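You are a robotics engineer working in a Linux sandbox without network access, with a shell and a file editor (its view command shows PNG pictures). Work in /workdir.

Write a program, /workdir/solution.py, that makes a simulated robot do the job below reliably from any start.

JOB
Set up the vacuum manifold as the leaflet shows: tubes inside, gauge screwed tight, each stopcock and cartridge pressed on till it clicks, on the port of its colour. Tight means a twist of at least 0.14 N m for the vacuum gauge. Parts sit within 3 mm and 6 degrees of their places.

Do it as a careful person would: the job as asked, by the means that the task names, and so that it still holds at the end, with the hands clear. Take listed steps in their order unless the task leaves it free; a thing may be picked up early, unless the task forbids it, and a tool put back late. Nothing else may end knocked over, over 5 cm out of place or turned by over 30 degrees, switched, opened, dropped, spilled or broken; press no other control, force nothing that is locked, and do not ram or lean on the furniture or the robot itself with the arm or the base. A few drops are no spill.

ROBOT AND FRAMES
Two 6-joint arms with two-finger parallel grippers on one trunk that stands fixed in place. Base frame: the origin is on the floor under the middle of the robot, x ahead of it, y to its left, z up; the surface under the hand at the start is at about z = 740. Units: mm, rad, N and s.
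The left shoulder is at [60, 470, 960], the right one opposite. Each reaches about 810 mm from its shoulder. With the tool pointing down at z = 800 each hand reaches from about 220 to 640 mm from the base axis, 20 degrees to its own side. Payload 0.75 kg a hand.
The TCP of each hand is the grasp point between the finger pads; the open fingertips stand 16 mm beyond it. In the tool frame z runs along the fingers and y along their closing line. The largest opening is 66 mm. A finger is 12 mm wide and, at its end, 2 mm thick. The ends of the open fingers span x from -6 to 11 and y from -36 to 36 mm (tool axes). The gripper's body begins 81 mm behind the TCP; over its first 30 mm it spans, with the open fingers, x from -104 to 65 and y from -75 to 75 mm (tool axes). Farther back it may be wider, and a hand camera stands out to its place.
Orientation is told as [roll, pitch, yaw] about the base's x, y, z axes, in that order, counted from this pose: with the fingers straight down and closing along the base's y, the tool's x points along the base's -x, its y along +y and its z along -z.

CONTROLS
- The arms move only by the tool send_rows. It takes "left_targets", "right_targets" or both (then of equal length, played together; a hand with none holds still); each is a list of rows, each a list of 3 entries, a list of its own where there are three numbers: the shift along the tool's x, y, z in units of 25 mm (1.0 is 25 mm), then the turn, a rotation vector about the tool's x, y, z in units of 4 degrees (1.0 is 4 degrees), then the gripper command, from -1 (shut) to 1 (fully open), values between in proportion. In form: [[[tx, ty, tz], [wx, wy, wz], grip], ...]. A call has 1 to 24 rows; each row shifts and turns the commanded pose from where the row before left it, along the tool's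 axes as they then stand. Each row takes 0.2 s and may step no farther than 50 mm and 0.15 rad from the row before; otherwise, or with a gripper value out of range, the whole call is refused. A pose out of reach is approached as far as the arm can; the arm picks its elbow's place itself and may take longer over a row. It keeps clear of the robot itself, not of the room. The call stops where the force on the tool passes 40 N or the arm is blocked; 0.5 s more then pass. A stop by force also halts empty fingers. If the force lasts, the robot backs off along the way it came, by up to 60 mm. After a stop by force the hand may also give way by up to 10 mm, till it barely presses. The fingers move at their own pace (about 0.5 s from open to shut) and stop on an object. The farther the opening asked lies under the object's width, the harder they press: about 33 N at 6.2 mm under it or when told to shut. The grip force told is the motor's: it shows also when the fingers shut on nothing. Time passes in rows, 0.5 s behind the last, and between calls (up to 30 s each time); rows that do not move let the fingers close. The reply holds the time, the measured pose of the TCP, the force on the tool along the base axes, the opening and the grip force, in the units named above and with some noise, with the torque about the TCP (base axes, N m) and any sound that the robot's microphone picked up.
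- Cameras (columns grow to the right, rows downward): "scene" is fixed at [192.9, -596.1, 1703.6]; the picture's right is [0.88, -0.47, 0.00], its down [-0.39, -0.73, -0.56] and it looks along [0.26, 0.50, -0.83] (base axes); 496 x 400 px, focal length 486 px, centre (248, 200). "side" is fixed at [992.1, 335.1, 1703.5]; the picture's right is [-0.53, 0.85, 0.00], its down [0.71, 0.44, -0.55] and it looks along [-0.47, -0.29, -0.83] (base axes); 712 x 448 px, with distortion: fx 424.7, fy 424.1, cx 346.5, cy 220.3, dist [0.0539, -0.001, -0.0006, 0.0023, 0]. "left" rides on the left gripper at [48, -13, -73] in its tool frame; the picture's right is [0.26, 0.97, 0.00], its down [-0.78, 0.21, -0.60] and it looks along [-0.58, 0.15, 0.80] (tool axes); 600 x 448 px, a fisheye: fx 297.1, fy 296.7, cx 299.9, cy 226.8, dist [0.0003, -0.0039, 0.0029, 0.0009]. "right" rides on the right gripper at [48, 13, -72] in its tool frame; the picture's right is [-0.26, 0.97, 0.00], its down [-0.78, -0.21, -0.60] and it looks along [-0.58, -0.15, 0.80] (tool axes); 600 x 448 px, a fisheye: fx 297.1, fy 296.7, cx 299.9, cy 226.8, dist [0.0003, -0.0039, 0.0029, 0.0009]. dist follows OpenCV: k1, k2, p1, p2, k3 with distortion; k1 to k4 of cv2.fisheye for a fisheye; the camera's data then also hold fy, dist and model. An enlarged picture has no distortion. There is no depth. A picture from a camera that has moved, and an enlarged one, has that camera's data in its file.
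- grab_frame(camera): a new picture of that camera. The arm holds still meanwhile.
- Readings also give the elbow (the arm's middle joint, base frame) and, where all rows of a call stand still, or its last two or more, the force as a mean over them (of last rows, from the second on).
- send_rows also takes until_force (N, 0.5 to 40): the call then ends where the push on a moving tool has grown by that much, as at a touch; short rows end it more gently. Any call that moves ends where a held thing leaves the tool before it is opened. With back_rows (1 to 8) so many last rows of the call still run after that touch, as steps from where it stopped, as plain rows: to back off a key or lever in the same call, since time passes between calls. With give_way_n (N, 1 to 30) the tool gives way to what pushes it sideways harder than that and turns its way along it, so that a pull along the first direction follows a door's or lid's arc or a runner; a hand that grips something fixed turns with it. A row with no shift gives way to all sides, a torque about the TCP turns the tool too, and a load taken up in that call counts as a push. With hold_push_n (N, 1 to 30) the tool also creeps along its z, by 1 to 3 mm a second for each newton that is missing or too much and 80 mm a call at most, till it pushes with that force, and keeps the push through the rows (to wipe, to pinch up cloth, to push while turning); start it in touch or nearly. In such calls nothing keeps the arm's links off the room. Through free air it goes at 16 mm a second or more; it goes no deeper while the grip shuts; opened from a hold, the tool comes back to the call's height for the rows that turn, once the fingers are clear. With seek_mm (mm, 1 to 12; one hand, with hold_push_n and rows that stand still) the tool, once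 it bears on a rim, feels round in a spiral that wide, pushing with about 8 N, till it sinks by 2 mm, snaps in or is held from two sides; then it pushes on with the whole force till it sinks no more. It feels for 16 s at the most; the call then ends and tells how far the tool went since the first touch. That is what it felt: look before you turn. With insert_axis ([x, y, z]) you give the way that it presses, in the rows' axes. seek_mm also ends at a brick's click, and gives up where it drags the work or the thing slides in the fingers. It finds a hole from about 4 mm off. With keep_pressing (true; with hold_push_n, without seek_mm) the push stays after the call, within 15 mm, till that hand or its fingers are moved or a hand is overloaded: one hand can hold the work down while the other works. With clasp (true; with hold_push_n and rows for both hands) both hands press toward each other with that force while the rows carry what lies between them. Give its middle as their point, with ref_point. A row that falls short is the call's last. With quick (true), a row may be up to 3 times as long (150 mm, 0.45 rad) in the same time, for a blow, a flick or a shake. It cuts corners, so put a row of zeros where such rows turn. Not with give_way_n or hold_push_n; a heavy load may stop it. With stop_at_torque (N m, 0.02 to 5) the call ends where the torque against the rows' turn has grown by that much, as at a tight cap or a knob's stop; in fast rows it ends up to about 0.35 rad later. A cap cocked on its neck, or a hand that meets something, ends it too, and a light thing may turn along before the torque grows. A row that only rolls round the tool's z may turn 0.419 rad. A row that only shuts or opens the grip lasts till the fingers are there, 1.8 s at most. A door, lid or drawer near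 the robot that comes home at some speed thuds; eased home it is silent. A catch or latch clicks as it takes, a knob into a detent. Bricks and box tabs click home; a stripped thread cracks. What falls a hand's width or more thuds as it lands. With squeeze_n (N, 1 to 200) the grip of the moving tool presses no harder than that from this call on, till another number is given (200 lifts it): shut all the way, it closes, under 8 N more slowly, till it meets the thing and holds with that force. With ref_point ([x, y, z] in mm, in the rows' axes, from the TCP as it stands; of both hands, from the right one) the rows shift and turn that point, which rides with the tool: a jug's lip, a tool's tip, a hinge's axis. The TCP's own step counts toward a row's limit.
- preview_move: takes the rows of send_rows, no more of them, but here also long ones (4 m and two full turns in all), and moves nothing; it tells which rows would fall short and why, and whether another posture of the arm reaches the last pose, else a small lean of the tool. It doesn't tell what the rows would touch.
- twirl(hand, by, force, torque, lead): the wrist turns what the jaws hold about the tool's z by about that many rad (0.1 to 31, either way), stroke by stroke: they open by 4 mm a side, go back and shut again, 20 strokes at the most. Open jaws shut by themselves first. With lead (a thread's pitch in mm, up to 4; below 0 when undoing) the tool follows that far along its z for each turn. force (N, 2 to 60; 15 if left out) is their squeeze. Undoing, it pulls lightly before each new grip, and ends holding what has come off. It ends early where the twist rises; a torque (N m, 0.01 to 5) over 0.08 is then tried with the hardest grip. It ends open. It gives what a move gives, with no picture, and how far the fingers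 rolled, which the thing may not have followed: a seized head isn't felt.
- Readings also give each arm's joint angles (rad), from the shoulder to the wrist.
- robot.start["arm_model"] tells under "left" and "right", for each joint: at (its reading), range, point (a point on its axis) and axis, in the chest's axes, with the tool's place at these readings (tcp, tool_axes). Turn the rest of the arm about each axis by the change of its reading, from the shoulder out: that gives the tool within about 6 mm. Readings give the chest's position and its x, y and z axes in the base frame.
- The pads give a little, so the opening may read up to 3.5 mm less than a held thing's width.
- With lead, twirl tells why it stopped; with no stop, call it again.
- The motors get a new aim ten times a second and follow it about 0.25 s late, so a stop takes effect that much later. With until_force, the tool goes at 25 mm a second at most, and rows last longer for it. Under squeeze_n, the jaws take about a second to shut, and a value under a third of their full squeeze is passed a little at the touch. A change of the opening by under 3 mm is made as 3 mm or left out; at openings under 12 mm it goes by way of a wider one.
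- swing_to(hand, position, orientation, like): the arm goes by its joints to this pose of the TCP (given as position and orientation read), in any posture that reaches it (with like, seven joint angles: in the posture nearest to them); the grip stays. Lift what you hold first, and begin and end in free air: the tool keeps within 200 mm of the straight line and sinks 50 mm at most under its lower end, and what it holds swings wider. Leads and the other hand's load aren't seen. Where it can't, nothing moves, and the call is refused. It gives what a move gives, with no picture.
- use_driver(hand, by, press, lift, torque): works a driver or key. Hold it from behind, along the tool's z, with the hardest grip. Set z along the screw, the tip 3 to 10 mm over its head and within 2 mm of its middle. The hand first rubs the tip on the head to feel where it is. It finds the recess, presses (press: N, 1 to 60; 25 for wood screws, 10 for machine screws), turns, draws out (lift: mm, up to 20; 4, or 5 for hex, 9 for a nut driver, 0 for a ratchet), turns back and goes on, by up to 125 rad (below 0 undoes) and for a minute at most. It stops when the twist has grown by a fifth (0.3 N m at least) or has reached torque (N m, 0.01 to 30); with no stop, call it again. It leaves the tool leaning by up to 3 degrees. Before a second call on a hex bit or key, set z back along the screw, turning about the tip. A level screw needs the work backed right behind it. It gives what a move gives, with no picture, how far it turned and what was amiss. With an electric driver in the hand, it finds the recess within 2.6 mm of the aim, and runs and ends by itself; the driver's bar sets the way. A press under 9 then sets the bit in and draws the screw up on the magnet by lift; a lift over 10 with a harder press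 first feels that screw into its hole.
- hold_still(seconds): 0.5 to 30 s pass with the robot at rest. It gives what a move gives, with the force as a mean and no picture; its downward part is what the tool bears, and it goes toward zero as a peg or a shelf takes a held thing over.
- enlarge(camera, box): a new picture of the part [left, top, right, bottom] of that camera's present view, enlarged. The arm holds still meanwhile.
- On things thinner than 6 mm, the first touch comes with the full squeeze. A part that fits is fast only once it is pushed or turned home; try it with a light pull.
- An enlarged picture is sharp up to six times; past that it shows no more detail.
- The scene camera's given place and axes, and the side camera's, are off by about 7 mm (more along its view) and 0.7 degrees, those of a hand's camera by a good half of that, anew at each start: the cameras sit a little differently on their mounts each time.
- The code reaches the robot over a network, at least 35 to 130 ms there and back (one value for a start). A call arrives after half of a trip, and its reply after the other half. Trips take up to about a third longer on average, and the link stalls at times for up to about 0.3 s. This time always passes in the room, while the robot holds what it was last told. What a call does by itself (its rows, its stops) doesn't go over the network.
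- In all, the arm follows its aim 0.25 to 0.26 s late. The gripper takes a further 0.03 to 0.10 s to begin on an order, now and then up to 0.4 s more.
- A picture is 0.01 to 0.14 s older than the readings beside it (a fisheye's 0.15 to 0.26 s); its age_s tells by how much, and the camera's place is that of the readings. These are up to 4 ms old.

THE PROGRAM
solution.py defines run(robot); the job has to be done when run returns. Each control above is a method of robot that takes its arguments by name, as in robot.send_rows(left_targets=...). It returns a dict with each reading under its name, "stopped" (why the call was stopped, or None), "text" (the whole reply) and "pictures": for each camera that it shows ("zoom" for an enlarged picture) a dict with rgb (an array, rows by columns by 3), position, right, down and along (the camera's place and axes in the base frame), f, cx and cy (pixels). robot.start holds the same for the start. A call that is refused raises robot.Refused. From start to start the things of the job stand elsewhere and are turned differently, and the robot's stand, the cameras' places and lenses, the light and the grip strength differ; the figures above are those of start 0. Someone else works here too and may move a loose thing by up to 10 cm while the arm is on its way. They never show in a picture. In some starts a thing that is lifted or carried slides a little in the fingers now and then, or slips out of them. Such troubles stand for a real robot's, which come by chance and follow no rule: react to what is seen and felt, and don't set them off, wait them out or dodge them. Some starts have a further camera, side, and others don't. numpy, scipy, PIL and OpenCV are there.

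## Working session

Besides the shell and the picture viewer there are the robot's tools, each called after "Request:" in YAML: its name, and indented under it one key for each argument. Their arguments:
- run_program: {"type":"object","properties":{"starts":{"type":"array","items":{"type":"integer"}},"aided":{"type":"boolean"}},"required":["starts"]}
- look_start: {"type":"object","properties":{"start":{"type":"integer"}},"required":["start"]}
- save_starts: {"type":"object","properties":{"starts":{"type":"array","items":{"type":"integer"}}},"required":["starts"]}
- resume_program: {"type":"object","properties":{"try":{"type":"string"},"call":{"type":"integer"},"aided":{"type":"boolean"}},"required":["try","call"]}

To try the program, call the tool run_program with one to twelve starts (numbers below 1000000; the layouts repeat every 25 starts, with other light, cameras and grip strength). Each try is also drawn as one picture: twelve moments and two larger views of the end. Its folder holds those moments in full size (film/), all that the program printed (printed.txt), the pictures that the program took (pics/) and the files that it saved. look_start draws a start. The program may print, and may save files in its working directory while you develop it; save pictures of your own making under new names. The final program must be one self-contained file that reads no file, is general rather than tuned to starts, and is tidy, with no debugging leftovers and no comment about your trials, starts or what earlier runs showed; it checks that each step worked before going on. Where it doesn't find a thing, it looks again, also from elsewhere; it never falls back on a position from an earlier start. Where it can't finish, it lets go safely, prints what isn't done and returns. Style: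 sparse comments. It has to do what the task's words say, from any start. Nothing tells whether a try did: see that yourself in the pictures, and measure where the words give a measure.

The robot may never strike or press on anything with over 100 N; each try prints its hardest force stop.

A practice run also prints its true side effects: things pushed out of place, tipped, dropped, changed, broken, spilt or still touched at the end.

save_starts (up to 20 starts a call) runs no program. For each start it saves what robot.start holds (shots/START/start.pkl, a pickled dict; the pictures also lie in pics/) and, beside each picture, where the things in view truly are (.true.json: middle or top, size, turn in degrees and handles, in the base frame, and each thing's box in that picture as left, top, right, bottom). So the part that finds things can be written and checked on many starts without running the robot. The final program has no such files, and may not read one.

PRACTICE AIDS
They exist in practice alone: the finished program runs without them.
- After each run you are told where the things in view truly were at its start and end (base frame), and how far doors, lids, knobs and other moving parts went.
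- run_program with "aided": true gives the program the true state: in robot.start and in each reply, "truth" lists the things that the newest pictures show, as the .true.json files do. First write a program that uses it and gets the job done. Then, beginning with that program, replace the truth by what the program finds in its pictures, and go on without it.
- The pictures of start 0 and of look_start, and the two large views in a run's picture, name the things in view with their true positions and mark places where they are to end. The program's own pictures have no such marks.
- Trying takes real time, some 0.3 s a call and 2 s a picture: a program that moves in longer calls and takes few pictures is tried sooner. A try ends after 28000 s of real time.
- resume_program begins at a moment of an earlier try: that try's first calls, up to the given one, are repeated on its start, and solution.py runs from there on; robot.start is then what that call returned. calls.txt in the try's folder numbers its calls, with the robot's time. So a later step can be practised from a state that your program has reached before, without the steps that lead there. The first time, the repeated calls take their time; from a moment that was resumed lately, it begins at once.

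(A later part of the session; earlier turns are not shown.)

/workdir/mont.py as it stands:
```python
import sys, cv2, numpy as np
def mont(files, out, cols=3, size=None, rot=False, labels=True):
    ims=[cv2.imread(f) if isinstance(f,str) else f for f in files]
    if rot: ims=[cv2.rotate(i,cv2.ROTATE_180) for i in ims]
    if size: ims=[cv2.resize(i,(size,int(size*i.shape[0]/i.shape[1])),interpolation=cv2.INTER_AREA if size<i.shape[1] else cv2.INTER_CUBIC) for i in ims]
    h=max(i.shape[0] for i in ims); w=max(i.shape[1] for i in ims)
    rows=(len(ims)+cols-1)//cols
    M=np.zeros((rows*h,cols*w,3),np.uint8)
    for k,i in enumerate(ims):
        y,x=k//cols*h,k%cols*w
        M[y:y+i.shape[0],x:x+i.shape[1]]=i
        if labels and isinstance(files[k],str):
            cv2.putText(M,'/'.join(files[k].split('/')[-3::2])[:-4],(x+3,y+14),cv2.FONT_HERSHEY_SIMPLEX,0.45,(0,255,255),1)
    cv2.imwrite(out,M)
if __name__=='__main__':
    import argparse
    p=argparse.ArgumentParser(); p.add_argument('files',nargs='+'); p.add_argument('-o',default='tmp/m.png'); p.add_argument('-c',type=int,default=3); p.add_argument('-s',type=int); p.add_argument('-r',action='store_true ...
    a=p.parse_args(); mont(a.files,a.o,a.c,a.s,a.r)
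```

```bash
cd /workdir && sed -n 260,490p src/h_job.py; cat dev.py; cat tmp/devsol.py tmp/dropsol.py
```

```text
                self.rise(arm, rack.body.points[:, 2].max() - kind.foot + 12, 5)
                self.inspect(arm)
                return
            self.rise(arm, 40)
        raise Failed(f'a {kind.name} could not be taken')

    def facing(self, thing, seat, opening, depth):
        """The seat of the held round part, turned to where the hand has most room."""
        seats = np.array([seat @ spin(heading) for heading in HEADINGS])
        poses = thing.pose @ seats @ inv(self.right.held.pose)
        return seats[self.merits(self.right, poses, opening, depth + 20, self.room.obstacles()).argmax()]

    def put_tube(self, i):
        arm, carrier = self.right, self.room.carrier
        position = (*PORTS[i], 4.0)
        if not arm.held:
            self.take(self.room.tubes, ('tube', 4 - i), carrier.pose @ shift(*position) @ shift(z=12), 27, RIM - 20)
        for aside in ASIDE:
            seat = self.facing(carrier, shift(*position) @ shift(*aside, 12), 27, RIM - 20) @ shift(z=-12)
            goal = self.present(arm, carrier, seat, [RIM - TANK_FLOOR + 12, HOLE_TOP + 4])
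            self.align(arm, goal, HOLE_TOP + 1, 1.4)
            if self.lower(arm, goal, HOLE_TOP - 16) < HOLE_TOP - 10:
                self.lower(arm, goal, 10)
                carrier.parts['tube', i] = TUBE, position
                self.let_go(arm, 22, 60)
                return
            self.rise(arm, 30)
        raise Failed('a tube does not go into the carrier')

    def roll(self, goal, height, angle, push=0.0, step=0.1):
        """Rolls the right wrist to this angle, with the gauge's axis kept on the port's."""
        arm = self.right
        yaw, turn = yaw_of(inv(goal) @ arm.place() @ arm.held.pose), angle - arm.q[5]
        turns = np.linspace(0, np.degrees(turn), int(abs(turn) / step) + 2)[1:]
        path = [arm.solve(goal @ shift(z=height) @ spin(yaw - t) @ inv(arm.held.pose)) for t in turns]
        with suppress(Stopped):
            self.send({arm: arm.rows_along(path, push) + arm.still(2)})

    def twist_felt(self):
        return self.right.reply['right_wrist_torque'][2]

    def start_gauge(self):
        """Sets the held gauge into its port and turns it into the thread; gives the port's pose."""
        arm, lid = self.right, self.room.lid
        for aside in ASIDE:
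            seat = shift(*np.add(GAUGE_PORT, aside), PORT_TOP)
            seat = seat @ spin(np.degrees(arm.solve(lid.pose @ seat @ inv(arm.held.pose))[5] + STROKE))
            goal = self.present(arm, lid, seat, [30, 8])
            self.align(arm, goal, 4)
            self.lower(arm, goal, THREAD_TOP - 1, push=1.5, step=2)
            if self.height_over(arm, goal) < THREAD_TOP + 2.5:
                arm.held.fast = True
                self.roll(goal, THREAD_TOP - 1.5, STROKE, push=2)
                self.inspect(arm)
                if self.height_over(arm, goal) < THREAD_TOP + 1.2:
                    return goal
                self.roll(goal, THREAD_TOP + 3, -STROKE - 0.3)
                arm.held.fast = False
            self.rise(arm, 25)
        raise Failed('the gauge does not find its thread')

    def tighten_gauge(self, goal):
        """Screws the gauge down stroke by stroke, in a grip that slips before the thread could strip."""
        arm = self.right
        for stroke in range(1, 9):
            height = max(THREAD_TOP - 1.25 * stroke, GAUGE_SEAT)
            self.jaws((arm, 52))
            self.roll(goal, height, -STROKE, step=0.13)
            self.jaws((arm, 0.0), squeeze_n=22 if stroke < 5 else 30)
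            if arm.gap < 34:
                arm.held.lost = True
                raise Lost('the gauge has come out of its port')
            tight = 0
            for _ in range(20):
                if arm.q[5] > (STROKE + 0.2 if tight else STROKE - 0.3):
                    break
                turn = 0.15 if tight else min(1.0 if stroke > 1 else 2.5, STROKE - arm.q[5])
                self.roll(goal, height - 1, arm.q[5] + turn, push=0.5, step=0.04 if tight else 0.08)
                tight = tight + 1 if self.twist_felt() > TIGHT else 0
                if tight > 1:
                    return
        raise Failed('the gauge does not get tight')

    def put_gauge(self):
        arm, lid = self.right, self.room.lid
        if self.port_hues is None:
            self.port_hues = self.read_colours(lid, range(len(PORTS)))
        if not arm.held:
            self.take(self.room.cocks, ('gauge', 0), lid.pose @ shift(*GAUGE_PORT, PORT_TOP), 56, 20)
        if not arm.held.fast:
            self.gauge_port = self.start_gauge()
        self.tighten_gauge(self.gauge_port)
        lid.parts['gauge', 0] = GAUGE, (*GAUGE_PORT, PORT_TOP + GAUGE_SEAT)
        self.let_go(arm, 56, 45)

    def read_colours(self, thing, keys):
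        """The hues, as complex numbers, of these ports or parts of the thing."""
        thing.hues = {}
        self.locate(self.right, thing, lambda: all(abs(thing.hues.get(key, 0)) > 0.08 for key in keys))
        return np.array([thing.hues[key] for key in keys])

    def match(self, rack):
        """For each port, the key of the rack's part that has its colour."""
        keys = [key for key, (kind, _) in rack.parts.items() if kind is not GAUGE]
        misses = np.abs(np.angle(np.outer(self.port_hues, self.read_colours(rack, keys).conj())))
        return [keys[j] for j in linear_sum_assignment(misses ** 2)[1]]

    def press(self, goal, kind):
        """Presses the held part down and eases off again, harder each time, till it clicks."""
        arm = self.right
        for push in (10, 13, 16, 19):
            # A stopcock cannot be turned once it has clicked.
            if kind is STOPCOCK and self.inspect(arm) and abs(yaw_of(inv(goal) @ arm.place() @ arm.held.pose)) > 1.5:
                self.lower(arm, goal, 0.5, push=1, step=2)
            seated = arm.solve(shift(z=-0.5) @ goal @ inv(arm.held.pose))
            ramp = push * np.array([0.3, 0.5, 0.7, 0.85, 1, 1, 1, 1, 0.7, 0.4, 0.15, 0.05])
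            self.heard = ''
            with suppress(Stopped):
                self.follow(arm, [seated] * len(ramp), ramp, free=False)
            if 'snap' in self.heard or 'click' in self.heard:
                return True
            if self.height_over(arm, goal) < -2.5:
                self.inspect(arm)
        return False

    def straighten(self):
        """A cartridge has some play in its socket: sets it upright before it is let go."""
        arm = self.right
        for _ in range(3):
            if not self.inspect(arm) or lean_of(arm.place() @ arm.held.pose) < 1.1:
                return
            with suppress(Stopped):
                self.lower(arm, level(arm.place() @ arm.held.pose), 0, push=1, step=1)

    def put_part(self, rack, kind, i, height):
        """Presses the part that has the colour of port i home at this height of the lid."""
        arm, lid, opening = self.right, self.room.lid, 34
        if not rack.order:
            rack.order = self.match(rack)
        if not arm.held:
            self.take(rack, rack.order[i], lid.pose @ shift(*PORTS[i], height), opening - 2, SOCKET)
        for aside in ASIDE:
            seat = shift(*np.add(PORTS[i], aside), height)
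            if kind is CARTRIDGE:
                seat = self.facing(lid, seat, opening, SOCKET)
            goal, short = self.insert(arm, lid, seat, SOCKET)
            if short < SOCKET - 2 and self.press(goal, kind):
                lid.parts[kind.name, i] = kind, (*PORTS[i], height)
                if kind is CARTRIDGE:
                    self.straighten()
                self.let_go(arm, opening, 50)
                return
            self.rise(arm, 25)
        raise Failed(f'a {kind.name} does not click in')

    def put_cock(self, i):
        self.put_part(self.room.cocks, STOPCOCK, i, PORT_TOP - SOCKET)

    def put_cartridge(self, i):
        self.put_part(self.room.cartridges, CARTRIDGE, i, PORT_TOP + STOPCOCK.length - 2 * SOCKET)

    def check(self):
        """Looks whether the lid still lies on the tank and each port bears the cartridge of its colour."""
        lid = self.room.lid
        hues = self.read_colours(lid, [(CARTRIDGE.name, i) for i in range(len(PORTS))])
        if np.abs(np.angle(hues / self.port_hues)).max() > 0.6 or not self.sits(self.right, lid):
            raise Failed('the manifold does not look as it should')
        self.park(self.right)

    def regain(self):
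        """Brings the hands into free air after a mishap, and notes what has fallen."""
        for arm in self.arms:
            held = arm.held
            if held and (held.lost or not held.thing.carried):
                if held.thing.carried:
                    held.thing.drop(held.last)
                self.let_go(arm, min(arm.gap + 20, OPEN), 20)
            elif not held and arm.grip == 0:
                self.jaws((arm, min(arm.gap + 20, OPEN)))
        for arm in self.arms:
            if not (arm.held and arm.held.fast):
                self.back_off(arm)
        if self.right.held and self.right.held.thing.fallen:
            self.set_down(self.right, self.right.held.origin)

    def attempt(self, step, *arguments):
        """Does a step, and takes it up again after a mishap."""
        for _ in range(4):
            try:
                return step(*arguments)
            except Failed as failure:
                print('Trying again:', failure)
                with suppress(Failed):
                    self.regain()
        return step(*arguments)

    def give_up(self):
        with suppress(Failed):
            self.regain()
        for arm in self.arms:
            with suppress(Failed):
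                if arm.held and arm.held.fast:
                    self.let_go(arm, OPEN, 50)
                elif arm.held:
                    self.set_down(arm, arm.held.origin)
                self.park(arm)

    def steps(self):
        def each(name, step):
            return [(f'{name} {i + 1}', step, i) for i in range(len(PORTS))]

        return [('finding the things', self.prepare), ('drawing the tank near', self.draw_tank),
                ('tube carrier', self.put_carrier), *each('tube', self.put_tube),
                ('centring the carrier', self.centre_carrier), ('lid', self.put_lid), ('gauge', self.put_gauge),
                *each('stopcock', self.put_cock), *each('cartridge', self.put_cartridge), ('last check', self.check)]


def run(robot):
    job = Job(robot)
    steps = job.steps()
    for i, (_, step, *arguments) in enumerate(steps):
        try:
            job.attempt(step, *arguments)
        except Exception as failure:
            print(f'Stopped: {failure}. Not done:', ', '.join(name for name, *_ in steps[i:]))
            job.give_up()
            return
    print('The manifold is set up.')
"""Development harness: logging, overlays and checkpoints around core.py."""
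import json, sys, os, time, pickle, traceback, numpy as np, cv2
import core
from core import *
np.set_printoptions(precision=1,suppress=True,linewidth=200,legacy='1.25')
N={'call':0,'pic':0}
def overlay(view,shape,X,im=None,k=1):
    if im is None: im=cv2.resize(view.rgb[...,::-1].astype(np.uint8),None,fx=k,fy=k,interpolation=cv2.INTER_CUBIC)
    P,uv,n,w,sh=view.edges(shape,X)
    if len(P):
        off,f=view.nearest_edge(uv,n,3,2.0)
        for p,o,g in zip(uv,off,f): cv2.circle(im,tuple((((p+.5)*k-.5)*16).astype(int)),18,(0,255,0) if g and abs(o)<1.1 else (0,0,255),-1,cv2.LINE_AA,4)
    return im
def save(name,im):
    os.makedirs('ov',exist_ok=True); cv2.imwrite(f"ov/{N['call']:03d}_{name}.jpg",im,[1,90])
class Proxy:
    def __init__(s,robot): s.r=robot; s.start=robot.start; s.Refused=robot.Refused
    def __getattr__(s,k):
        f=getattr(s.r,k)
        def g(**kw):
            N['call']+=1
            r=f(**kw)
            if k in('enlarge','grab_frame') and 'truth' in r: N['truth']=r['truth']; print(json.dumps([N['call'],r['truth']]),file=open('truth.txt','a'))
            extra=[l for l in r['text'].split('\n') if l and not l.startswith(('stops so far','time_s','left_','right_','chest','left joints','right joints')) and k not in('enlarge','grab_frame')]
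            if extra or r.get('stopped'): log('  >>',k,r.get('stopped'),'|',' / '.join(extra)[:400])
            return r
        return g
def log(*a): print(f"[{N['call']}]",*a,file=open('log.txt','a'),flush=True)
def wrapm(cls,name,after):
    f=getattr(cls,name)
    def g(s,*a,**k):
        t=time.process_time(); r=f(s,*a,**k); after(s,r,time.process_time()-t,*a,**k); return r
    setattr(cls,name,g)
_init=Fit.__init__
def finit(s,view,shape,X,*a,**k):
    _init(s,view,shape,X,*a,**k); s.view,s.shape,s.X0=view,shape,X; N.setdefault('fits',[]).append(s); N['fits']=N['fits'][-30:]
Fit.__init__=finit
_refit=core.refit
def refit2(*a,**k):
    f=_refit(*a,**k); N['last']=f; N.setdefault('refits',[]).append(f); N['refits']=N['refits'][-3:]; return f
core.refit=refit2
_bs=core.best_slot
def bs2(view,shape,fit,pitch):
    f=_bs(view,shape,fit,pitch); N['slot']=f
    if f is not fit: log('SLOT switch %.2f -> %.2f'%(fit.score,f.score))
    return f
core.best_slot=bs2
def bestfit(view=None):
    v=view or N['fits'][-1].view; sh=N['fits'][-1].shape
    return max([f for f in N['fits'] if f.view is v and f.shape is sh],key=lambda f:f.score)
def a_lens(s,r,t,arm):
    f=bestfit(); log('lens',arm.side,r,'%.2f'%f.score,arm.lens[:3,3],np.degrees(rotvec(arm.lens[:3,:3])),'%.1fs'%t); save('lens',overlay(f.view,f.shape,f.X))
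def a_hunt(s,r,t,arm,view,thing,*a):
    fs=[f for f in N['fits'] if f.view is view and f.shape is N['fits'][-1].shape]
    log('hunt',arm.side,thing.name,None if r is None else ((view.camera@r.X)[:3,3],round(yaw_of(view.camera@r.X),1),'lean %.1f'%lean_of(view.camera@r.X),'%.2f %.2f'%(r.score,r.share)),'all',' '.join('%.2f/%.2f'%(f.score,f.share) for f in fs),'%.1fs'%t)
    log('   best',[(round(f.score,2),round(lean_of(view.camera@f.X)),round((view.camera@f.X)[2,3]),[round(float(saturation(c)),2) for c in s.colours(view,thing,f.X).values()]) for f in sorted(fs,key=lambda f:-f.score*f.share**.5)[:1]])
    f=r or bestfit(view); save('hunt_'+thing.name.replace(' ','_'),overlay(view,f.shape,f.X))
def a_measure(s,r,t,arm,thing,*a,**k):
    f=N['last'] if thing.fallen else N['slot']; d=untwist(inv(N['pred'])@f.X)
    log('measure',arm.side,thing.name,'FAIL' if r is None else (r[:3,3],round(yaw_of(r),1),'lean %.1f'%lean_of(r)),'sc %.2f sh %.2f n %d'%(f.score,f.share,f.count),'d',d[:3],np.degrees(d[3:]),'%.1fs'%t)
    save(thing.name.replace(' ','_'),overlay(f.view,f.shape,f.X)); dump(thing.name,f,thing.parts)
_m=Skills.measure
def m2(s,arm,thing,*a,**k):
    N['pred']=inv(arm.place()@arm.lens)@thing.pose; return _m(s,arm,thing,*a,**k)
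Skills.measure=m2
wrapm(Skills,'calibrate_lens',a_lens); wrapm(Skills,'hunt',a_hunt); wrapm(Skills,'measure',a_measure)
def a_move(name):
    def f(s,r,t,arm,goal,*a,**k):
        h=arm.place(); log(name,arm.side,goal[:3,3],'miss',h[:3,3]-goal[:3,3],'%.1f deg'%np.degrees(apart(h,goal)[1]),'gap',arm.gap,'str %.0f'%arm.stretch(goal),'q5 %.2f'%arm.q[4],'bias',arm.bias*1000)
    return f
for n in ('travel','slide'): wrapm(Skills,n,a_move(n))
def report(job):
    for arm in job.arms: log('calib',arm.side,np.degrees(arm.offsets),arm.flange[:3,3],np.degrees(rotvec(arm.flange[:3,:3])))
    for t in job.room.things: log('thing',t.name,t.spot)
def checkpoint(job,name):
    rb=job.robot; job.robot=None
    for a in job.arms: a.robot=None
    keep={k:job.__dict__.pop(k) for k in ('view','fit') if k in job.__dict__}
    pickle.dump((N['call'],job),open(f'ck_{name}.pkl','wb'))
    job.robot=rb; job.__dict__.update(keep); log('checkpoint',name)
def restore(robot,f):
    N['call'],job=pickle.load(open(f,'rb')); job.robot=Proxy(robot)
    kinds={k.name:k for k in (TUBE,STOPCOCK,CARTRIDGE,GAUGE)}
    for t,b in zip(job.room.things,Room(job.arms).things):
        t.__dict__.setdefault('hues',{}); t.body=b.body; t.parts,t.slots=[{k:(kinds[v[0].name],v[1]) for k,v in p.items()} for p in (t.parts,t.slots)]
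    return job
def a_inspect(s,r,t,arm,*a,**k):
    f=N['last']; H=arm.held.pose if r else arm.lens@f.X; d=untwist(inv(N['held'])@H); p=apply(H,arm.held.point)
    log('inspect',arm.held.name,r,'sc %.2f sh %.2f n %d'%(f.score,f.share,f.count),'pinch',p,'tip d',H[:3,3]-N['held'][:3,3],'rot',np.degrees(N['held'][:3,:3]@d[3:]),'lean %.1f'%lean_of(arm.place()@H),'gap',arm.gap,'%.1fs'%t)
    save('held_'+arm.held.name.replace(' ','_'),overlay(f.view,f.shape,f.X)); dump('held_'+arm.held.name,f,{})
_i=Handling.inspect
def i2(s,arm,*a,**k):
    N['held']=arm.held.pose.copy(); return _i(s,arm,*a,**k)
Handling.inspect=i2
wrapm(Handling,'inspect',a_inspect)
def frc(arm): return np.array(arm.reply.get(arm.side+'_mean force') or arm.reply[arm.side+'_contact_force'])
def a_lower(s,r,t,arm,goal,height,push=0,**k):
    d=untwist(inv(goal)@arm.place()@arm.held.pose); log('lower to',round(height,1),'push',push,'got',d[:3],np.degrees(d[3:]),'F',frc(arm),'gap',arm.gap)
wrapm(Handling,'lower',a_lower)
wrapm(Skills,'jaws',lambda s,r,t,*a,**k:log('jaws',[(x.side,o,x.gap,x.reply[x.side+'_grasp_force'],x.place()[:3,3]) for x,o in a]))
wrapm(Job,'tank_place',lambda s,r,t:log('tank_place',r[:3,3],yaw_of(r),'%.1fs'%t))
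wrapm(Job,'take',lambda s,r,t,*a:log('took',a[1],'%.1fs'%t))
_lt=core.lever_turn
def lt2(*a):
    r=_lt(*a); log('lever',r); return r
core.lever_turn=lt2
_rg=Job.regain
def rg2(s):
    log('RETRY',repr(sys.exc_info()[1])); checkpoint(s,'retry%d'%N['call'])
    names=[a.held.name for a in s.arms if a.held]; _rg(s)
    if N.get('aided'): log('TRUTH',[(k[:18],v['centre'],v['tilt'],v['yaw']) for k,v in truth(s.robot).items() if any(n in k for n in names+['tank'])])
Job.regain=rg2
wrapm(Job,'read_colours',lambda s,r,t,*a:log('colours',np.degrees(np.angle(r)),np.abs(r)*100))
def steps(job,names):
    N['aided']='truth' in job.robot.start
    try:
        for n in names:
            log('=====',n); p=n.split(':'); job.attempt(getattr(job,p[0]),*map(int,p[1:])); checkpoint(job,n.replace(':',''))
    except Exception: log(traceback.format_exc()); print('AT',n,N['call'],traceback.format_exc()[-200:]); job.give_up()
    report(job); judge(job)

_l=Arm.learn
def l2(s):
    print(s.side,s.load,*s.q,*s.sense,*(s.angles(s.aim)-s.lead(s.q,0*s.sense)+s.bias),file=open('learn.txt','a')); _l(s)
Arm.learn=l2
def a_watch(s,r,t):
    arm=s.left; f=N['refits'][-2]
    log('watch held sc %.2f n %d'%(f.score,f.count),'FAIL' if r is None else (untwist(inv(r)@arm.place()@arm.held.pose)*[1,1,1,57,57,57],'vs tank',untwist(inv(s.room.tank.pose)@r)*[1,1,1,57,57,57]))
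    im=overlay(f.view,s.room.tank.shape(),N['last'].X); f.view.blockers=f.view.blockers[:1]; save('watch',overlay(f.view,f.shape,f.X,im))
wrapm(Job,'watch',a_watch)

_s=Skills.send
def s2(s,rows,**k):
    _s(s,rows,**k)
    for a in rows:
        aim=a.aim; g=a.felt_aim()
        print(N['call'],a.side,a.load,a.push,*a.q,*(g[:3,3]-aim[:3,3]),*rotvec(g[:3,:3]@aim[:3,:3].T),*(a.angles(g)-a.angles(aim)),*a.sense,file=open('drift.txt','a'))
Skills.send=s2

def a_roll(s,r,t,goal,*a,**k):
    arm=s.right; T=inv(goal)@arm.place()@arm.held.pose; log('roll',T[:3,3],'q6 %.2f'%arm.q[5],'F',frc(arm),'Tz',s.twist_felt(),'gap',arm.gap)
wrapm(Job,'roll',a_roll)
wrapm(Job,'match',lambda s,r,t,*a:log('match',r,np.degrees(np.angle(s.port_hues)),np.degrees(np.angle([a[0].hues[k] for k in r]))))

def dump(name,f,parts):
    if not N.get('dump'): return
    v=f.view; os.makedirs('pk',exist_ok=True)
    pic=dict(rgb=v.rgb.astype(np.uint8),f=v.focal[0],fy=v.focal[1],cx=v.centre[0]+.5,cy=v.centre[1]+.5,dist=v.dist,model='fisheye' if v.dist is not None else '')
    pickle.dump((pic,v.camera,v.blockers[:1],f.X,{k:p[1] for k,p in parts.items()}),open(f"pk/{N['call']:03d}_{name.replace(' ','_')}.pkl",'wb'))
wrapm(Job,'press',lambda s,r,t,goal,*a:log('press',r,'h %.1f'%s.height_over(s.right,goal),frc(s.right)))
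ALL=['prepare','draw_tank','put_carrier']+['put_tube:%d'%i for i in range(5)]+['centre_carrier','put_lid','put_gauge']+['put_cock:%d'%i for i in range(5)]+['put_cartridge:%d'%i for i in range(5)]+['check']

wrapm(Job,'dip_in',lambda s,r,t,rim,dip:log('dip_in',r,untwist(inv(rim)@s.left.place()@s.left.held.pose)*[1,1,1,57,57,57]))
def truth(robot):
    out={}
    for c in ('scene','side','right','left'):
        try: t=robot.grab_frame(camera=c).get('truth',[])
        except Exception: continue
        for x in t: out[x['name']+(str(x['centre']) if x['name']=='collection tube' else '')]=x
    return out
def judge(job):
    t=truth(job.robot)
    if 'manifold tank' not in t: return
    k=t['manifold tank']; yaw=k['yaw'] if abs(wrap(k['yaw']+90))<90 else k['yaw']+180
    T=inv(shift(*k['centre'][:2],740)@spin(yaw)); bad=[]; worst=[0,0]
    want={'tube carrier':(0,0,54),'manifold lid':(0,0,115.5),'vacuum gauge':(100,-15,151)}
    for c,p in zip(('red','yellow','green','blue','purple'),PORTS):
        want[c+' stopcock']=(p[0]+2,p[1],147.5); want[c+' cartridge']=(*p,193.5)
    tubes=sorted([n for n in t if n.startswith('collection')],key=lambda n:apply(T,t[n]['centre'])[0])
    for n,p in zip(tubes,PORTS): want[n]=(*p,54.5)
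    if len(tubes)<5: bad.append('%d tubes seen'%len(tubes))
    yaws=[]
    for n,p in want.items():
        if n not in t: bad.append(n+' unseen'); continue
        d=apply(T,t[n]['centre'])-p; a=max(t[n]['tilt'],abs(wrap(t[n]['yaw']-yaw)) if 'stopcock' in n or n in('tube carrier','manifold lid') else 0)
        if 'stopcock' in n: yaws.append(wrap(t[n]['yaw']-yaw))
        log('judge',n,d,a)
        worst=[max(worst[0],np.linalg.norm(d)),max(worst[1],a)]
        if np.linalg.norm(d)>3.5 or a>5: bad.append(n[:18])
    print('JUDGE','OK' if not bad else ('BAD',len(bad),bad[:5]),'worst %.1f mm %d deg'%tuple(worst),'yaws',yaws,'calls',N['call'])

# ---- practice drops: opens the fingers on purpose to exercise the recovery
DROPS={}
_s3=Skills.send
def s3(s,rows,**k):
    for a in rows:
        plan=DROPS.get(a.held.name) if a.held and a.grip==0 and a.held.thing.carried and not a.held.fast and not (a.held.thing.fallen and not N.get('again')) else None
        if plan:
            if plan[0]<len(rows[a]) and len(rows)==1:
                n=max(plan.pop(0),1); r=rows[a][:n]; g=2*min(a.gap+8,66)/66-1
                for i in range(0,n,22): s.call('send_rows',**{a.side+'_targets':r[i:i+22]+([[[0,0,0],[0,0,0],g]]*2 if i+22>=n else [])})
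                s.call('send_rows',**{a.side+'_targets':[[[0,0,0],[0,0,0],g]]*3+[[[0,0,0],[0,0,0],-1]]*(4 if a.gap<0 else 0)})
                a.aim=a.felt_aim(); a.held.last=a.place()@a.held.pose; a.held.lost=True; a.grip=min(a.gap,66)
                log('DROP',a.held.name,a.held.last[:3,3]); raise Lost('test drop')
            plan[0]-=len(rows[a])
    _s3(s,rows,**k)
Skills.send=s3
def pinfo(thing,T): return '%s lean %.0f yaw %.0f'%((T@thing.middle)[:3,3],lean_of(T),yaw_of(T))
_ff=Skills.fit_fallen
def ff2(view,thing,groups,sigma):
    t=time.process_time(); r=_ff(view,thing,groups,sigma); t=time.process_time()-t
    n=sum(map(len,groups)); N['last']=r[0] if r else N['fits'][-1]
    log('fit_fallen',thing.name,n,pinfo(thing,view.camera@r[0].X) if r else None,' '.join('%.2f/%d/%.1f/%.0f'%(f.score,f.count,f.share,lean_of(view.camera@f.X)) for f in r[:3]),'%.1fs'%t)
    if r: save('fallen%d'%n,overlay(view,thing.body,r[0].X))
    os.makedirs('pk',exist_ok=True); pickle.dump((view,thing,[np.array(p,np.float32) for p in groups]),open(f"pk/{N['call']:03d}_fallen.pkl",'wb'))
    return r
Skills.fit_fallen=staticmethod(ff2)
wrapm(Handling,'righting',lambda s,r,t,part,*a:log('righting','tool lean %.0f -> %.0f'%(180-lean_of(part.pose@r[0]),180-lean_of(r[1]@r[0])),pinfo(part,r[1]),r[2],'%.1fs'%t))
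import sys; sys.path.insert(0,'/workdir')
from dev import *
def run(robot):
    N['dump']=1
    steps(Job(Proxy(robot)),ALL)
import sys; sys.path.insert(0,'/workdir')
from dev import *
def run(robot):
    job=Job(Proxy(robot))
    rng=np.random.default_rng(int(abs(robot.start['left_position'][1])*10))
    for k in ('tube','gauge','stopcock','cartridge'): DROPS[k]=[int(rng.integers(6,17))]
    log(DROPS); N['aided']=False
    for n in ['prepare','draw_tank','put_carrier','put_tube:0','put_lid','put_gauge','put_cock:0','put_cartridge:0']:
        log('=====',n); p=n.split(':')
        try: job.attempt(getattr(job,p[0]),*map(int,p[1:])); checkpoint(job,n.replace(':',''))
        except Exception as e:
            log(traceback.format_exc()); print('AT',n,N['call'],repr(e)); job.give_up(); job.room.part=None
            if n=='put_cock:0': break
    print('end',N['call'])
```

```bash
cd /workdir && cat lg.sh && ls runs/037_start102/ov | awk -F_ '$1>=385 && $1<=420' | tr '\n' ' '; grep -n "fit_fallen\|RETRY\|thud\|slipped" runs/037_start102/log.txt | sed -n 1,60p | cut -c1-200
```

```text
#!/bin/bash
# usage: lg.sh [run prefix] [width]
d=$(ls -d /workdir/runs/${1:-}* | tail -1)
sed 's/ bias.*//; s/array//g; s/  */ /g; s/\[ /[/g; s/ \]/]/g' $d/log.txt | cut -c1-${2:-200}
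386_held_gauge.jpg 394_fallen3038.jpg 395_fallen434.jpg 399_fallen3038.jpg 400_fallen434.jpg 401_fallen434.jpg 403_fallen3038.jpg 408_fallen3038.jpg 409_fallen434.jpg 413_fallen3038.jpg 414_fallen434.jpg 418_fallen3038.jpg 419_fallen434.jpg 172:[147] RETRY Lost('test drop')
179:[154] fit_fallen tube 3038 [ 660.6 -271.7  747.9] lean 88 yaw 82 0.75/55/1.0/88 0.75/51/1.0/90 0.71/48/1.0/59 10.9s
180:[155] fit_fallen tube 434 [ 661.1 -273.9  739.4] lean 92 yaw -106 0.67/46/0.4/92 0.57/29/0.3/179 0.49/49/0.5/57 4.3s
181:[156] fit_fallen tube 434 [ 649.9 -312.6  741.2] lean 63 yaw -108 0.71/56/0.5/63 0.67/49/0.4/91 0.66/49/0.4/93 4.4s
182:[157] fit_fallen tube 434 [ 636.3 -362.2  746.4] lean 56 yaw 96 0.52/48/0.5/56 0.55/31/0.3/177 0.48/43/0.5/57 4.3s
184:[159] fit_fallen tube 3038 [ 707.6 -381.6  750. ] lean 2 yaw -0 0.66/33/1.0/2 0.65/31/1.0/1 0.86/18/0.3/62 11.5s
185:[160] fit_fallen tube 434 [ 716.3 -378.8  730. ] lean 93 yaw -169 0.47/36/0.5/93 0.47/40/0.5/5 0.46/32/0.4/93 4.5s
186:[161] fit_fallen tube 434 [ 627.7 -362.   774.7] lean 88 yaw 81 0.50/46/0.5/88 3.3s
187:[162] fit_fallen tube 434 None  4.0s
189:[164] fit_fallen tube 3038 [ 650.3 -319.3  748.9] lean 94 yaw 82 0.74/45/1.0/94 0.66/39/1.0/176 0.63/41/1.0/90 10.6s
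190:[165] fit_fallen tube 434 [ 647.3 -309.7  757.8] lean 58 yaw 96 0.53/35/0.4/58 0.48/33/0.4/59 0.46/47/0.6/59 4.3s
191:[166] fit_fallen tube 434 [ 571.4 -420.1  775.7] lean 176 yaw -180 0.46/26/0.3/176 3.8s
192:[167] fit_fallen tube 434 None  4.2s
194:[169] fit_fallen tube 3038 [ 543.8 -509.1  748.9] lean 91 yaw -1 0.53/36/1.0/91 0.83/15/0.3/60 0.48/39/1.0/90 11.0s
195:[170] fit_fallen tube 434 None  4.4s
196:[171] fit_fallen tube 434 [ 647.4 -801.4  726.2] lean 60 yaw 24 0.54/56/0.6/60 0.54/56/0.6/60 0.55/53/0.5/60 3.7s
197:[172] fit_fallen tube 434 [ 500.9 -504.6  736. ] lean 89 yaw 180 0.48/75/1.0/89 0.47/75/1.0/89 4.5s
199:[174] fit_fallen tube 3038 [ 549.9 -368.9  750. ] lean 90 yaw 95 0.83/52/0.9/90 0.77/50/1.0/93 0.79/46/1.0/61 9.5s
200:[175] fit_fallen tube 434 [ 549.9 -367.6  749.7] lean 89 yaw 95 0.80/56/0.4/89 0.68/53/0.4/89 0.48/40/0.5/59 3.9s
201:[176] fit_fallen tube 434 [ 554.3 -437.7  749.7] lean 91 yaw 95 0.75/62/0.5/91 0.65/64/0.5/91 0.49/46/0.5/59 4.2s
202:[177] fit_fallen tube 434 [ 537.6 -336.1  764.4] lean 91 yaw -92 0.49/27/0.3/91 0.48/28/0.3/87 2.7s
204:[179] fit_fallen tube 3038 [ 550.6 -377.8  748.8] lean 91 yaw 95 0.89/57/1.0/91 0.79/57/1.0/91 0.79/55/1.0/92 10.6s
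205:[180] fit_fallen tube 434 [ 550.4 -373.   746.8] lean 86 yaw 96 0.74/60/0.4/86 0.69/56/0.5/92 0.57/57/0.6/88 4.2s
206:[181] fit_fallen tube 434 [ 546.3 -326.4  748.6] lean 92 yaw 95 0.74/62/0.5/92 0.67/60/0.5/88 0.59/63/0.6/61 4.3s
207:[182] fit_fallen tube 434 [ 541.2 -252.6  749.4] lean 89 yaw 95 0.78/63/0.5/89 0.56/58/0.6/58 0.55/59/0.6/90 4.3s
209:[184] fit_fallen tube 3410 [ 719.8 -145.1  749.5] lean 94 yaw 95 0.75/49/1.0/94 0.89/34/0.6/87 0.86/30/0.5/93 10.4s
210:[185] fit_fallen tube 434 None  4.2s
211:[186] fit_fallen tube 434 [704.3 -42.  763.2] lean 96 yaw -96 0.89/70/0.4/96 0.53/46/0.5/60 0.46/36/0.4/59 2.7s
212:[187] fit_fallen tube 434 [ 757.4 -139.5  755.5] lean 88 yaw -94 0.80/125/1.0/88 0.77/124/1.0/88 0.72/123/1.0/88 4.4s
213:[187] RETRY Failed('the fallen tube is out of reach')
218:[191] fit_fallen tube 3038 [ 719.7 -146.6  749.5] lean 96 yaw 96 0.70/63/1.0/96 0.67/57/1.0/96 0.70/50/1.0/61 10.6s
219:[192] fit_fallen tube 434 [ 734.9 -145.4  738.6] lean 86 yaw -95 0.51/81/1.0/86 0.49/81/1.0/86 0.48/71/0.9/85 4.5s
220:[193] fit_fallen tube 434 None  4.4s
221:[194] fit_fallen tube 434 [744.8 -38.5 762.5] lean 64 yaw 132 0.61/109/1.0/64 0.57/103/1.0/61 0.49/69/1.0/60 4.3s
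223:[196] fit_fallen tube 3410 [719.2 -89.9 749.4] lean 94 yaw -95 0.79/52/1.0/94 0.77/48/1.0/93 0.72/43/1.0/63 11.4s
224:[197] fit_fallen tube 434 [693.8 -97.3 776. ] lean 63 yaw 120 0.45/78/1.0/63 4.6s
225:[198] fit_fallen tube 434 [ 749.5 -144.6  730. ] lean 87 yaw -94 0.48/74/1.0/87 4.7s
226:[199] fit_fallen tube 434 None  4.3s
228:[201] fit_fallen tube 3410 [817.2 227.9 754.8] lean 60 yaw -144 0.95/19/0.7/60 0.63/34/1.0/89 0.63/32/0.9/93 11.0s
229:[202] fit_fallen tube 434 [850.8 250.7 728. ] lean 62 yaw -156 0.58/29/0.9/62 0.58/28/0.9/63 0.64/16/0.5/60 3.9s
230:[203] fit_fallen tube 434 [791.2 104.1 730.5] lean 59 yaw -156 0.46/23/1.0/59 4.2s
231:[204] fit_fallen tube 434 None  4.0s
233:[206] fit_fallen tube 3038 [ 645.1 -335.6  751. ] lean 88 yaw 81 0.73/44/1.0/88 0.68/41/1.0/175 0.63/44/1.0/89 9.9s
234:[207] fit_fallen tube 434 [ 639.8 -341.   761.2] lean 59 yaw -120 0.55/40/0.4/59 0.51/37/0.4/58 4.2s
235:[208] fit_fallen tube 434 [ 573.2 -418.6  780.9] lean 2 yaw 0 0.61/27/0.3/2 0.45/32/0.5/179 3.7s
236:[209] fit_fallen tube 434 [ 662.8 -233.3  760.2] lean 58 yaw -120 0.47/27/0.3/58 4.0s
238:[211] fit_fallen tube 4898 [372.  -99.9 756.7] lean 60 yaw 12 0.78/62/1.0/60 0.89/32/0.6/91 0.64/47/1.0/62 11.9s
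239:[212] fit_fallen tube 434 [377.4 -99.3 760.4] lean 60 yaw 12 0.79/54/0.4/60 0.73/58/0.4/61 0.67/53/0.4/60 3.6s
240:[213] fit_fallen tube 434 [ 528.8 -293.7  774.6] lean 60 yaw -108 0.61/39/0.3/60 0.51/24/0.3/56 0.48/41/0.5/91 3.2s
241:[214] fit_fallen tube 434 [441.  -80.9 782.1] lean 0 yaw 0 0.45/18/0.3/0 3.4s
243:[216] fit_fallen tube 3038 [757.5 -33.6 748.7] lean 88 yaw 96 0.75/45/1.0/88 0.75/38/1.0/90 0.62/38/1.0/91 10.2s
244:[217] fit_fallen tube 434 [772.  -37.7 739.3] lean 92 yaw -95 0.83/118/1.0/92 0.82/118/1.0/93 0.82/117/1.0/94 4.3s
245:[217] RETRY Failed('the fallen tube is out of reach')
250:[221] fit_fallen tube 3410 [721.  -35.7 748.3] lean 94 yaw -95 0.70/37/1.0/94 0.70/28/1.0/60 0.95/19/0.8/59 11.1s
251:[222] fit_fallen tube 434 None  4.4s
252:[223] fit_fallen tube 434 [751.5 -62.2 762. ] lean 59 yaw -156 0.58/66/1.0/59 0.54/62/1.0/59 0.53/62/1.0/61 4.3s
253:[224] fit_fallen tube 434 [833.6 248.1 728.7] lean 60 yaw -144 0.68/15/0.5/60 0.54/28/0.5/91 0.54/27/0.5/91 3.8s
255:[226] fit_fallen tube 3410 [717.8 -74.  751.3] lean 89 yaw 94 0.86/57/1.0/89 0.82/51/1.0/92 0.73/41/1.0/179 9.7s
256:[227] fit_fallen tube 434 None  3.9s
257:[228] fit_fallen tube 434 None  3.8s
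```

```bash
cd /workdir && ./lg.sh 037_start102 170 | awk '/===== put_gauge/,/===== put_cock/' | sed -n 1,60p; python3 mont.py runs/037_start102/ov/{386_held_gauge,394_fallen3038,395_fallen434,409_fallen434,414_fallen434,419_fallen434}.jpg -o tmp/a.png -c 3 -s 450
```

```text
[356] ===== put_gauge
[357] travel right [264.7 23. 1020.4] miss [0.3 -0.1 -1.9] 0.2 deg gap 65.5 str 580 q5 1.63
[358] measure right lid (([338.5, 16.5, 831.3]), -75.6, 'lean 0.3') sc 0.93 sh 0.96 n 590 d [-1.8 -0.2 0.5] [-0.3 -0.1 -0.2] 0.1s
[358] colours [1.7 50. 125. -133.8 -85.8] [49. 51.3 29.1 43.1 34.2]
[360] travel right [416.6 -381.4 822.5] miss [-0.1 -0.6 1.] 0.5 deg gap 65.5 str 374 q5 0.79
[361] measure right stopcock rack (([394.1, -245.8, 740.]), -79.8, 'lean 0.1') sc 0.90 sh 0.85 n 433 d [-0.2 2.6 -0.3] [-0. -0.1 -0.1] 0.8s
[362] slide right [418.4 -380.6 818.5] miss [1.6 -0.8 -0.3] 0.2 deg gap 55.4 str 375 q5 0.78
[363] slide right [418.4 -380.6 791.1] miss [-1.1 0.4 -1.] 0.4 deg gap 55.4 str 372 q5 0.71
[364] measure right stopcock rack (([393.6, -245.7, 739.9]), -79.8, 'lean 0.4') sc 0.89 sh 0.61 n 372 d [-0.3 1.1 -0.3] [-0.2 -0.4 -0.] 0.7s
[365] slide right [418. -380.2 791.7] miss [-0.7 -0.4 -0.7] 0.1 deg gap 55.4 str 373 q5 0.71
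[366] jaws [('right', 0.0, 38.6, 32.5, ([417.4, -380.5, 791.2]))]
[367] slide right [417.4 -380.5 812.2] miss [-0.5 -0.2 -0.6] 0.2 deg gap 38.6 str 374 q5 0.77
[368] inspect gauge True sc 0.78 sh 0.90 n 151 pinch [-0.9 -0. 11.8] tip d [-0.2 0. 0.3] rot [-0.1 -0. 0.] lean 0.4 gap 38.6 0.2s
[368] took ('gauge', 0) 1.9s
[370] DROP gauge [417.9 -380.5 797.1]
[370] RETRY Lost('test drop')
[370] checkpoint retry370
[371] jaws [('right', 46.7, 46.7, 0.0, ([417.5, -380.3, 840.9]))]
[372] jaws [('right', 66.0, 65.8, 0.0, ([417.4, -380.4, 841.3]))]
[374] slide left [330.1 424.9 990.2] miss [0. 0.1 0.1] 0.0 deg gap 65.5 str 356 q5 1.30
[375] slide right [417.2 -381.2 880.5] miss [-0.6 -1. 0.] 0.6 deg gap 65.8 str 390 q5 0.98
[376] travel right [375.4 -371.8 971.6] miss [0.4 -1.2 0.4] 0.4 deg gap 65.8 str 393 q5 1.23
[377] fit_fallen gauge 3038 [420.4 -381.3 755.9] lean 5 yaw -0 0.73/52/1.0/5 0.68/52/1.0/45 0.64/50/1.0/59 8.1s
[378] fit_fallen gauge 434 [415.8 -381.5 765.4] lean 0 yaw -0 0.96/201/1.0/0 0.96/201/1.0/0 0.60/97/0.8/6 3.1s
[379] travel right [417.4 -380.7 822.5] miss [-0.1 -1.3 -0.3] 0.2 deg gap 65.8 str 375 q5 0.79
[380] measure right stopcock rack (([393.4, -245.5, 740.2]), -79.8, 'lean 0.1') sc 0.91 sh 0.86 n 452 d [-0.4 0.5 0.1] [-0.1 0.1 -0.1] 0.9s
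[381] slide right [417.8 -380.4 818.3] miss [0.1 0.1 -0.3] 0.6 deg gap 55.7 str 375 q5 0.79
[382] slide right [417.8 -380.4 790.9] miss [-0.1 -0.4 -0.4] 0.1 deg gap 55.7 str 372 q5 0.71
[383] measure right stopcock rack (([393.4, -245.5, 740.1]), -79.9, 'lean 0.3') sc 0.91 sh 0.62 n 380 d [-0.2 0.5 -0.1] [-0.1 -0.3 -0.1] 0.7s
[384] jaws [('right', 0.0, 38.6, 33.6, ([416.8, -381.2, 790.1]))]
[385] slide right [416.8 -381.2 811.1] miss [0.3 0.3 -0.9] 0.2 deg gap 38.6 str 373 q5 0.77
[386] inspect gauge True sc 0.78 sh 0.93 n 155 pinch [-1.5 -0. 10.5] tip d [-0.5 -0.1 0.3] rot [0.2 -0. -0.] lean 0.5 gap 38.6 0.2s
[386] took ('gauge', 0) 13.3s
[387] >> send_rows stopped in row 11 (right hand): the held thing left the tool; the commanded pose is now the measured one | heard: thud / stopped in row 11 (right hand)
[387] RETRY Lost('the gauge has slipped out of the fingers')
[387] checkpoint retry387
[388] jaws [('right', 0.0, 0.0, 19.1, ([417.3, -380.7, 953.7]))]
[389] jaws [('right', 20.0, 20.0, 0.1, ([416.1, -380.8, 954.4]))]
[391] slide left [330.2 425.4 990.5] miss [0. 0. 0.] 0.0 deg gap 65.5 str 355 q5 1.30
[392] slide right [417.8 -379.9 992.6] miss [-0.2 0.8 -0.8] 0.5 deg gap 20.0 str 439 q5 1.36
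[393] travel right [376.1 -372.4 971.6] miss [-0. 1.5 0.9] 0.5 deg gap 65.8 str 393 q5 1.25
[394] fit_fallen gauge 3038 [421.1 -394.5 764.3] lean 53 yaw -84 0.75/69/1.0/53 0.71/60/1.0/50 0.56/15/0.4/90 8.9s
[395] fit_fallen gauge 434 [432. -397.1 745.8] lean 96 yaw 119 0.49/57/0.5/96 0.46/108/0.9/57 3.9s
[396] fit_fallen gauge 434 None 2.3s
[397] fit_fallen gauge 434 None 2.8s
[398] travel right [387.3 -441.4 971.6] miss [-0.1 0.7 -0.2] 0.3 deg gap 65.8 str 391 q5 1.24
[399] fit_fallen gauge 3038 [433.9 -399.5 754.5] lean 56 yaw 179 0.57/47/1.0/56 0.54/40/1.0/5 0.48/30/1.0/62 7.9s
[400] fit_fallen gauge 434 [435. -391.2 726.7] lean 58 yaw -96 0.62/61/0.4/58 0.48/35/0.4/91 0.45/100/0.8/55 3.1s
[401] fit_fallen gauge 434 [589.3 -389.1 763.6] lean 62 yaw -132 0.47/36/0.3/62 2.9s
[402] travel right [387.3 -291.4 971.6] miss [-0. 1. 0.9] 0.3 deg gap 65.8 str 429 q5 1.27
[403] fit_fallen gauge 3038 [569.9 -314.5 764.9] lean 3 yaw -0 0.60/39/1.0/3 0.56/35/1.0/1 0.53/27/0.9/61 8.3s
[404] fit_fallen gauge 434 None 4.2s
[405] fit_fallen gauge 434 None 4.3s
[406] fit_fallen gauge 434 None 4.1s
[407] travel right [237.3 -441.4 971.6] miss [-0. -0.1 0.5] 0.2 deg gap 65.8 str 277 q5 1.29
[408] fit_fallen gauge 3038 [428.7 -392.7 759.7] lean 51 yaw -73 0.81/66/1.0/51 0.70/48/1.0/54 0.71/42/1.0/58 8.0s
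[409] fit_fallen gauge 434 [419.4 -391.9 773.3] lean 94 yaw 134 0.50/112/1.0/94 0.52/92/0.7/58 0.49/104/0.9/92 3.3s
[410] fit_fallen gauge 434 None 2.5s
[411] fit_fallen gauge 434 None 4.5s
[412] travel right [237.3 -291.4 971.6] miss [-1.1 0.4 -0.] 0.1 deg gap 65.8 str 329 q5 1.23
```

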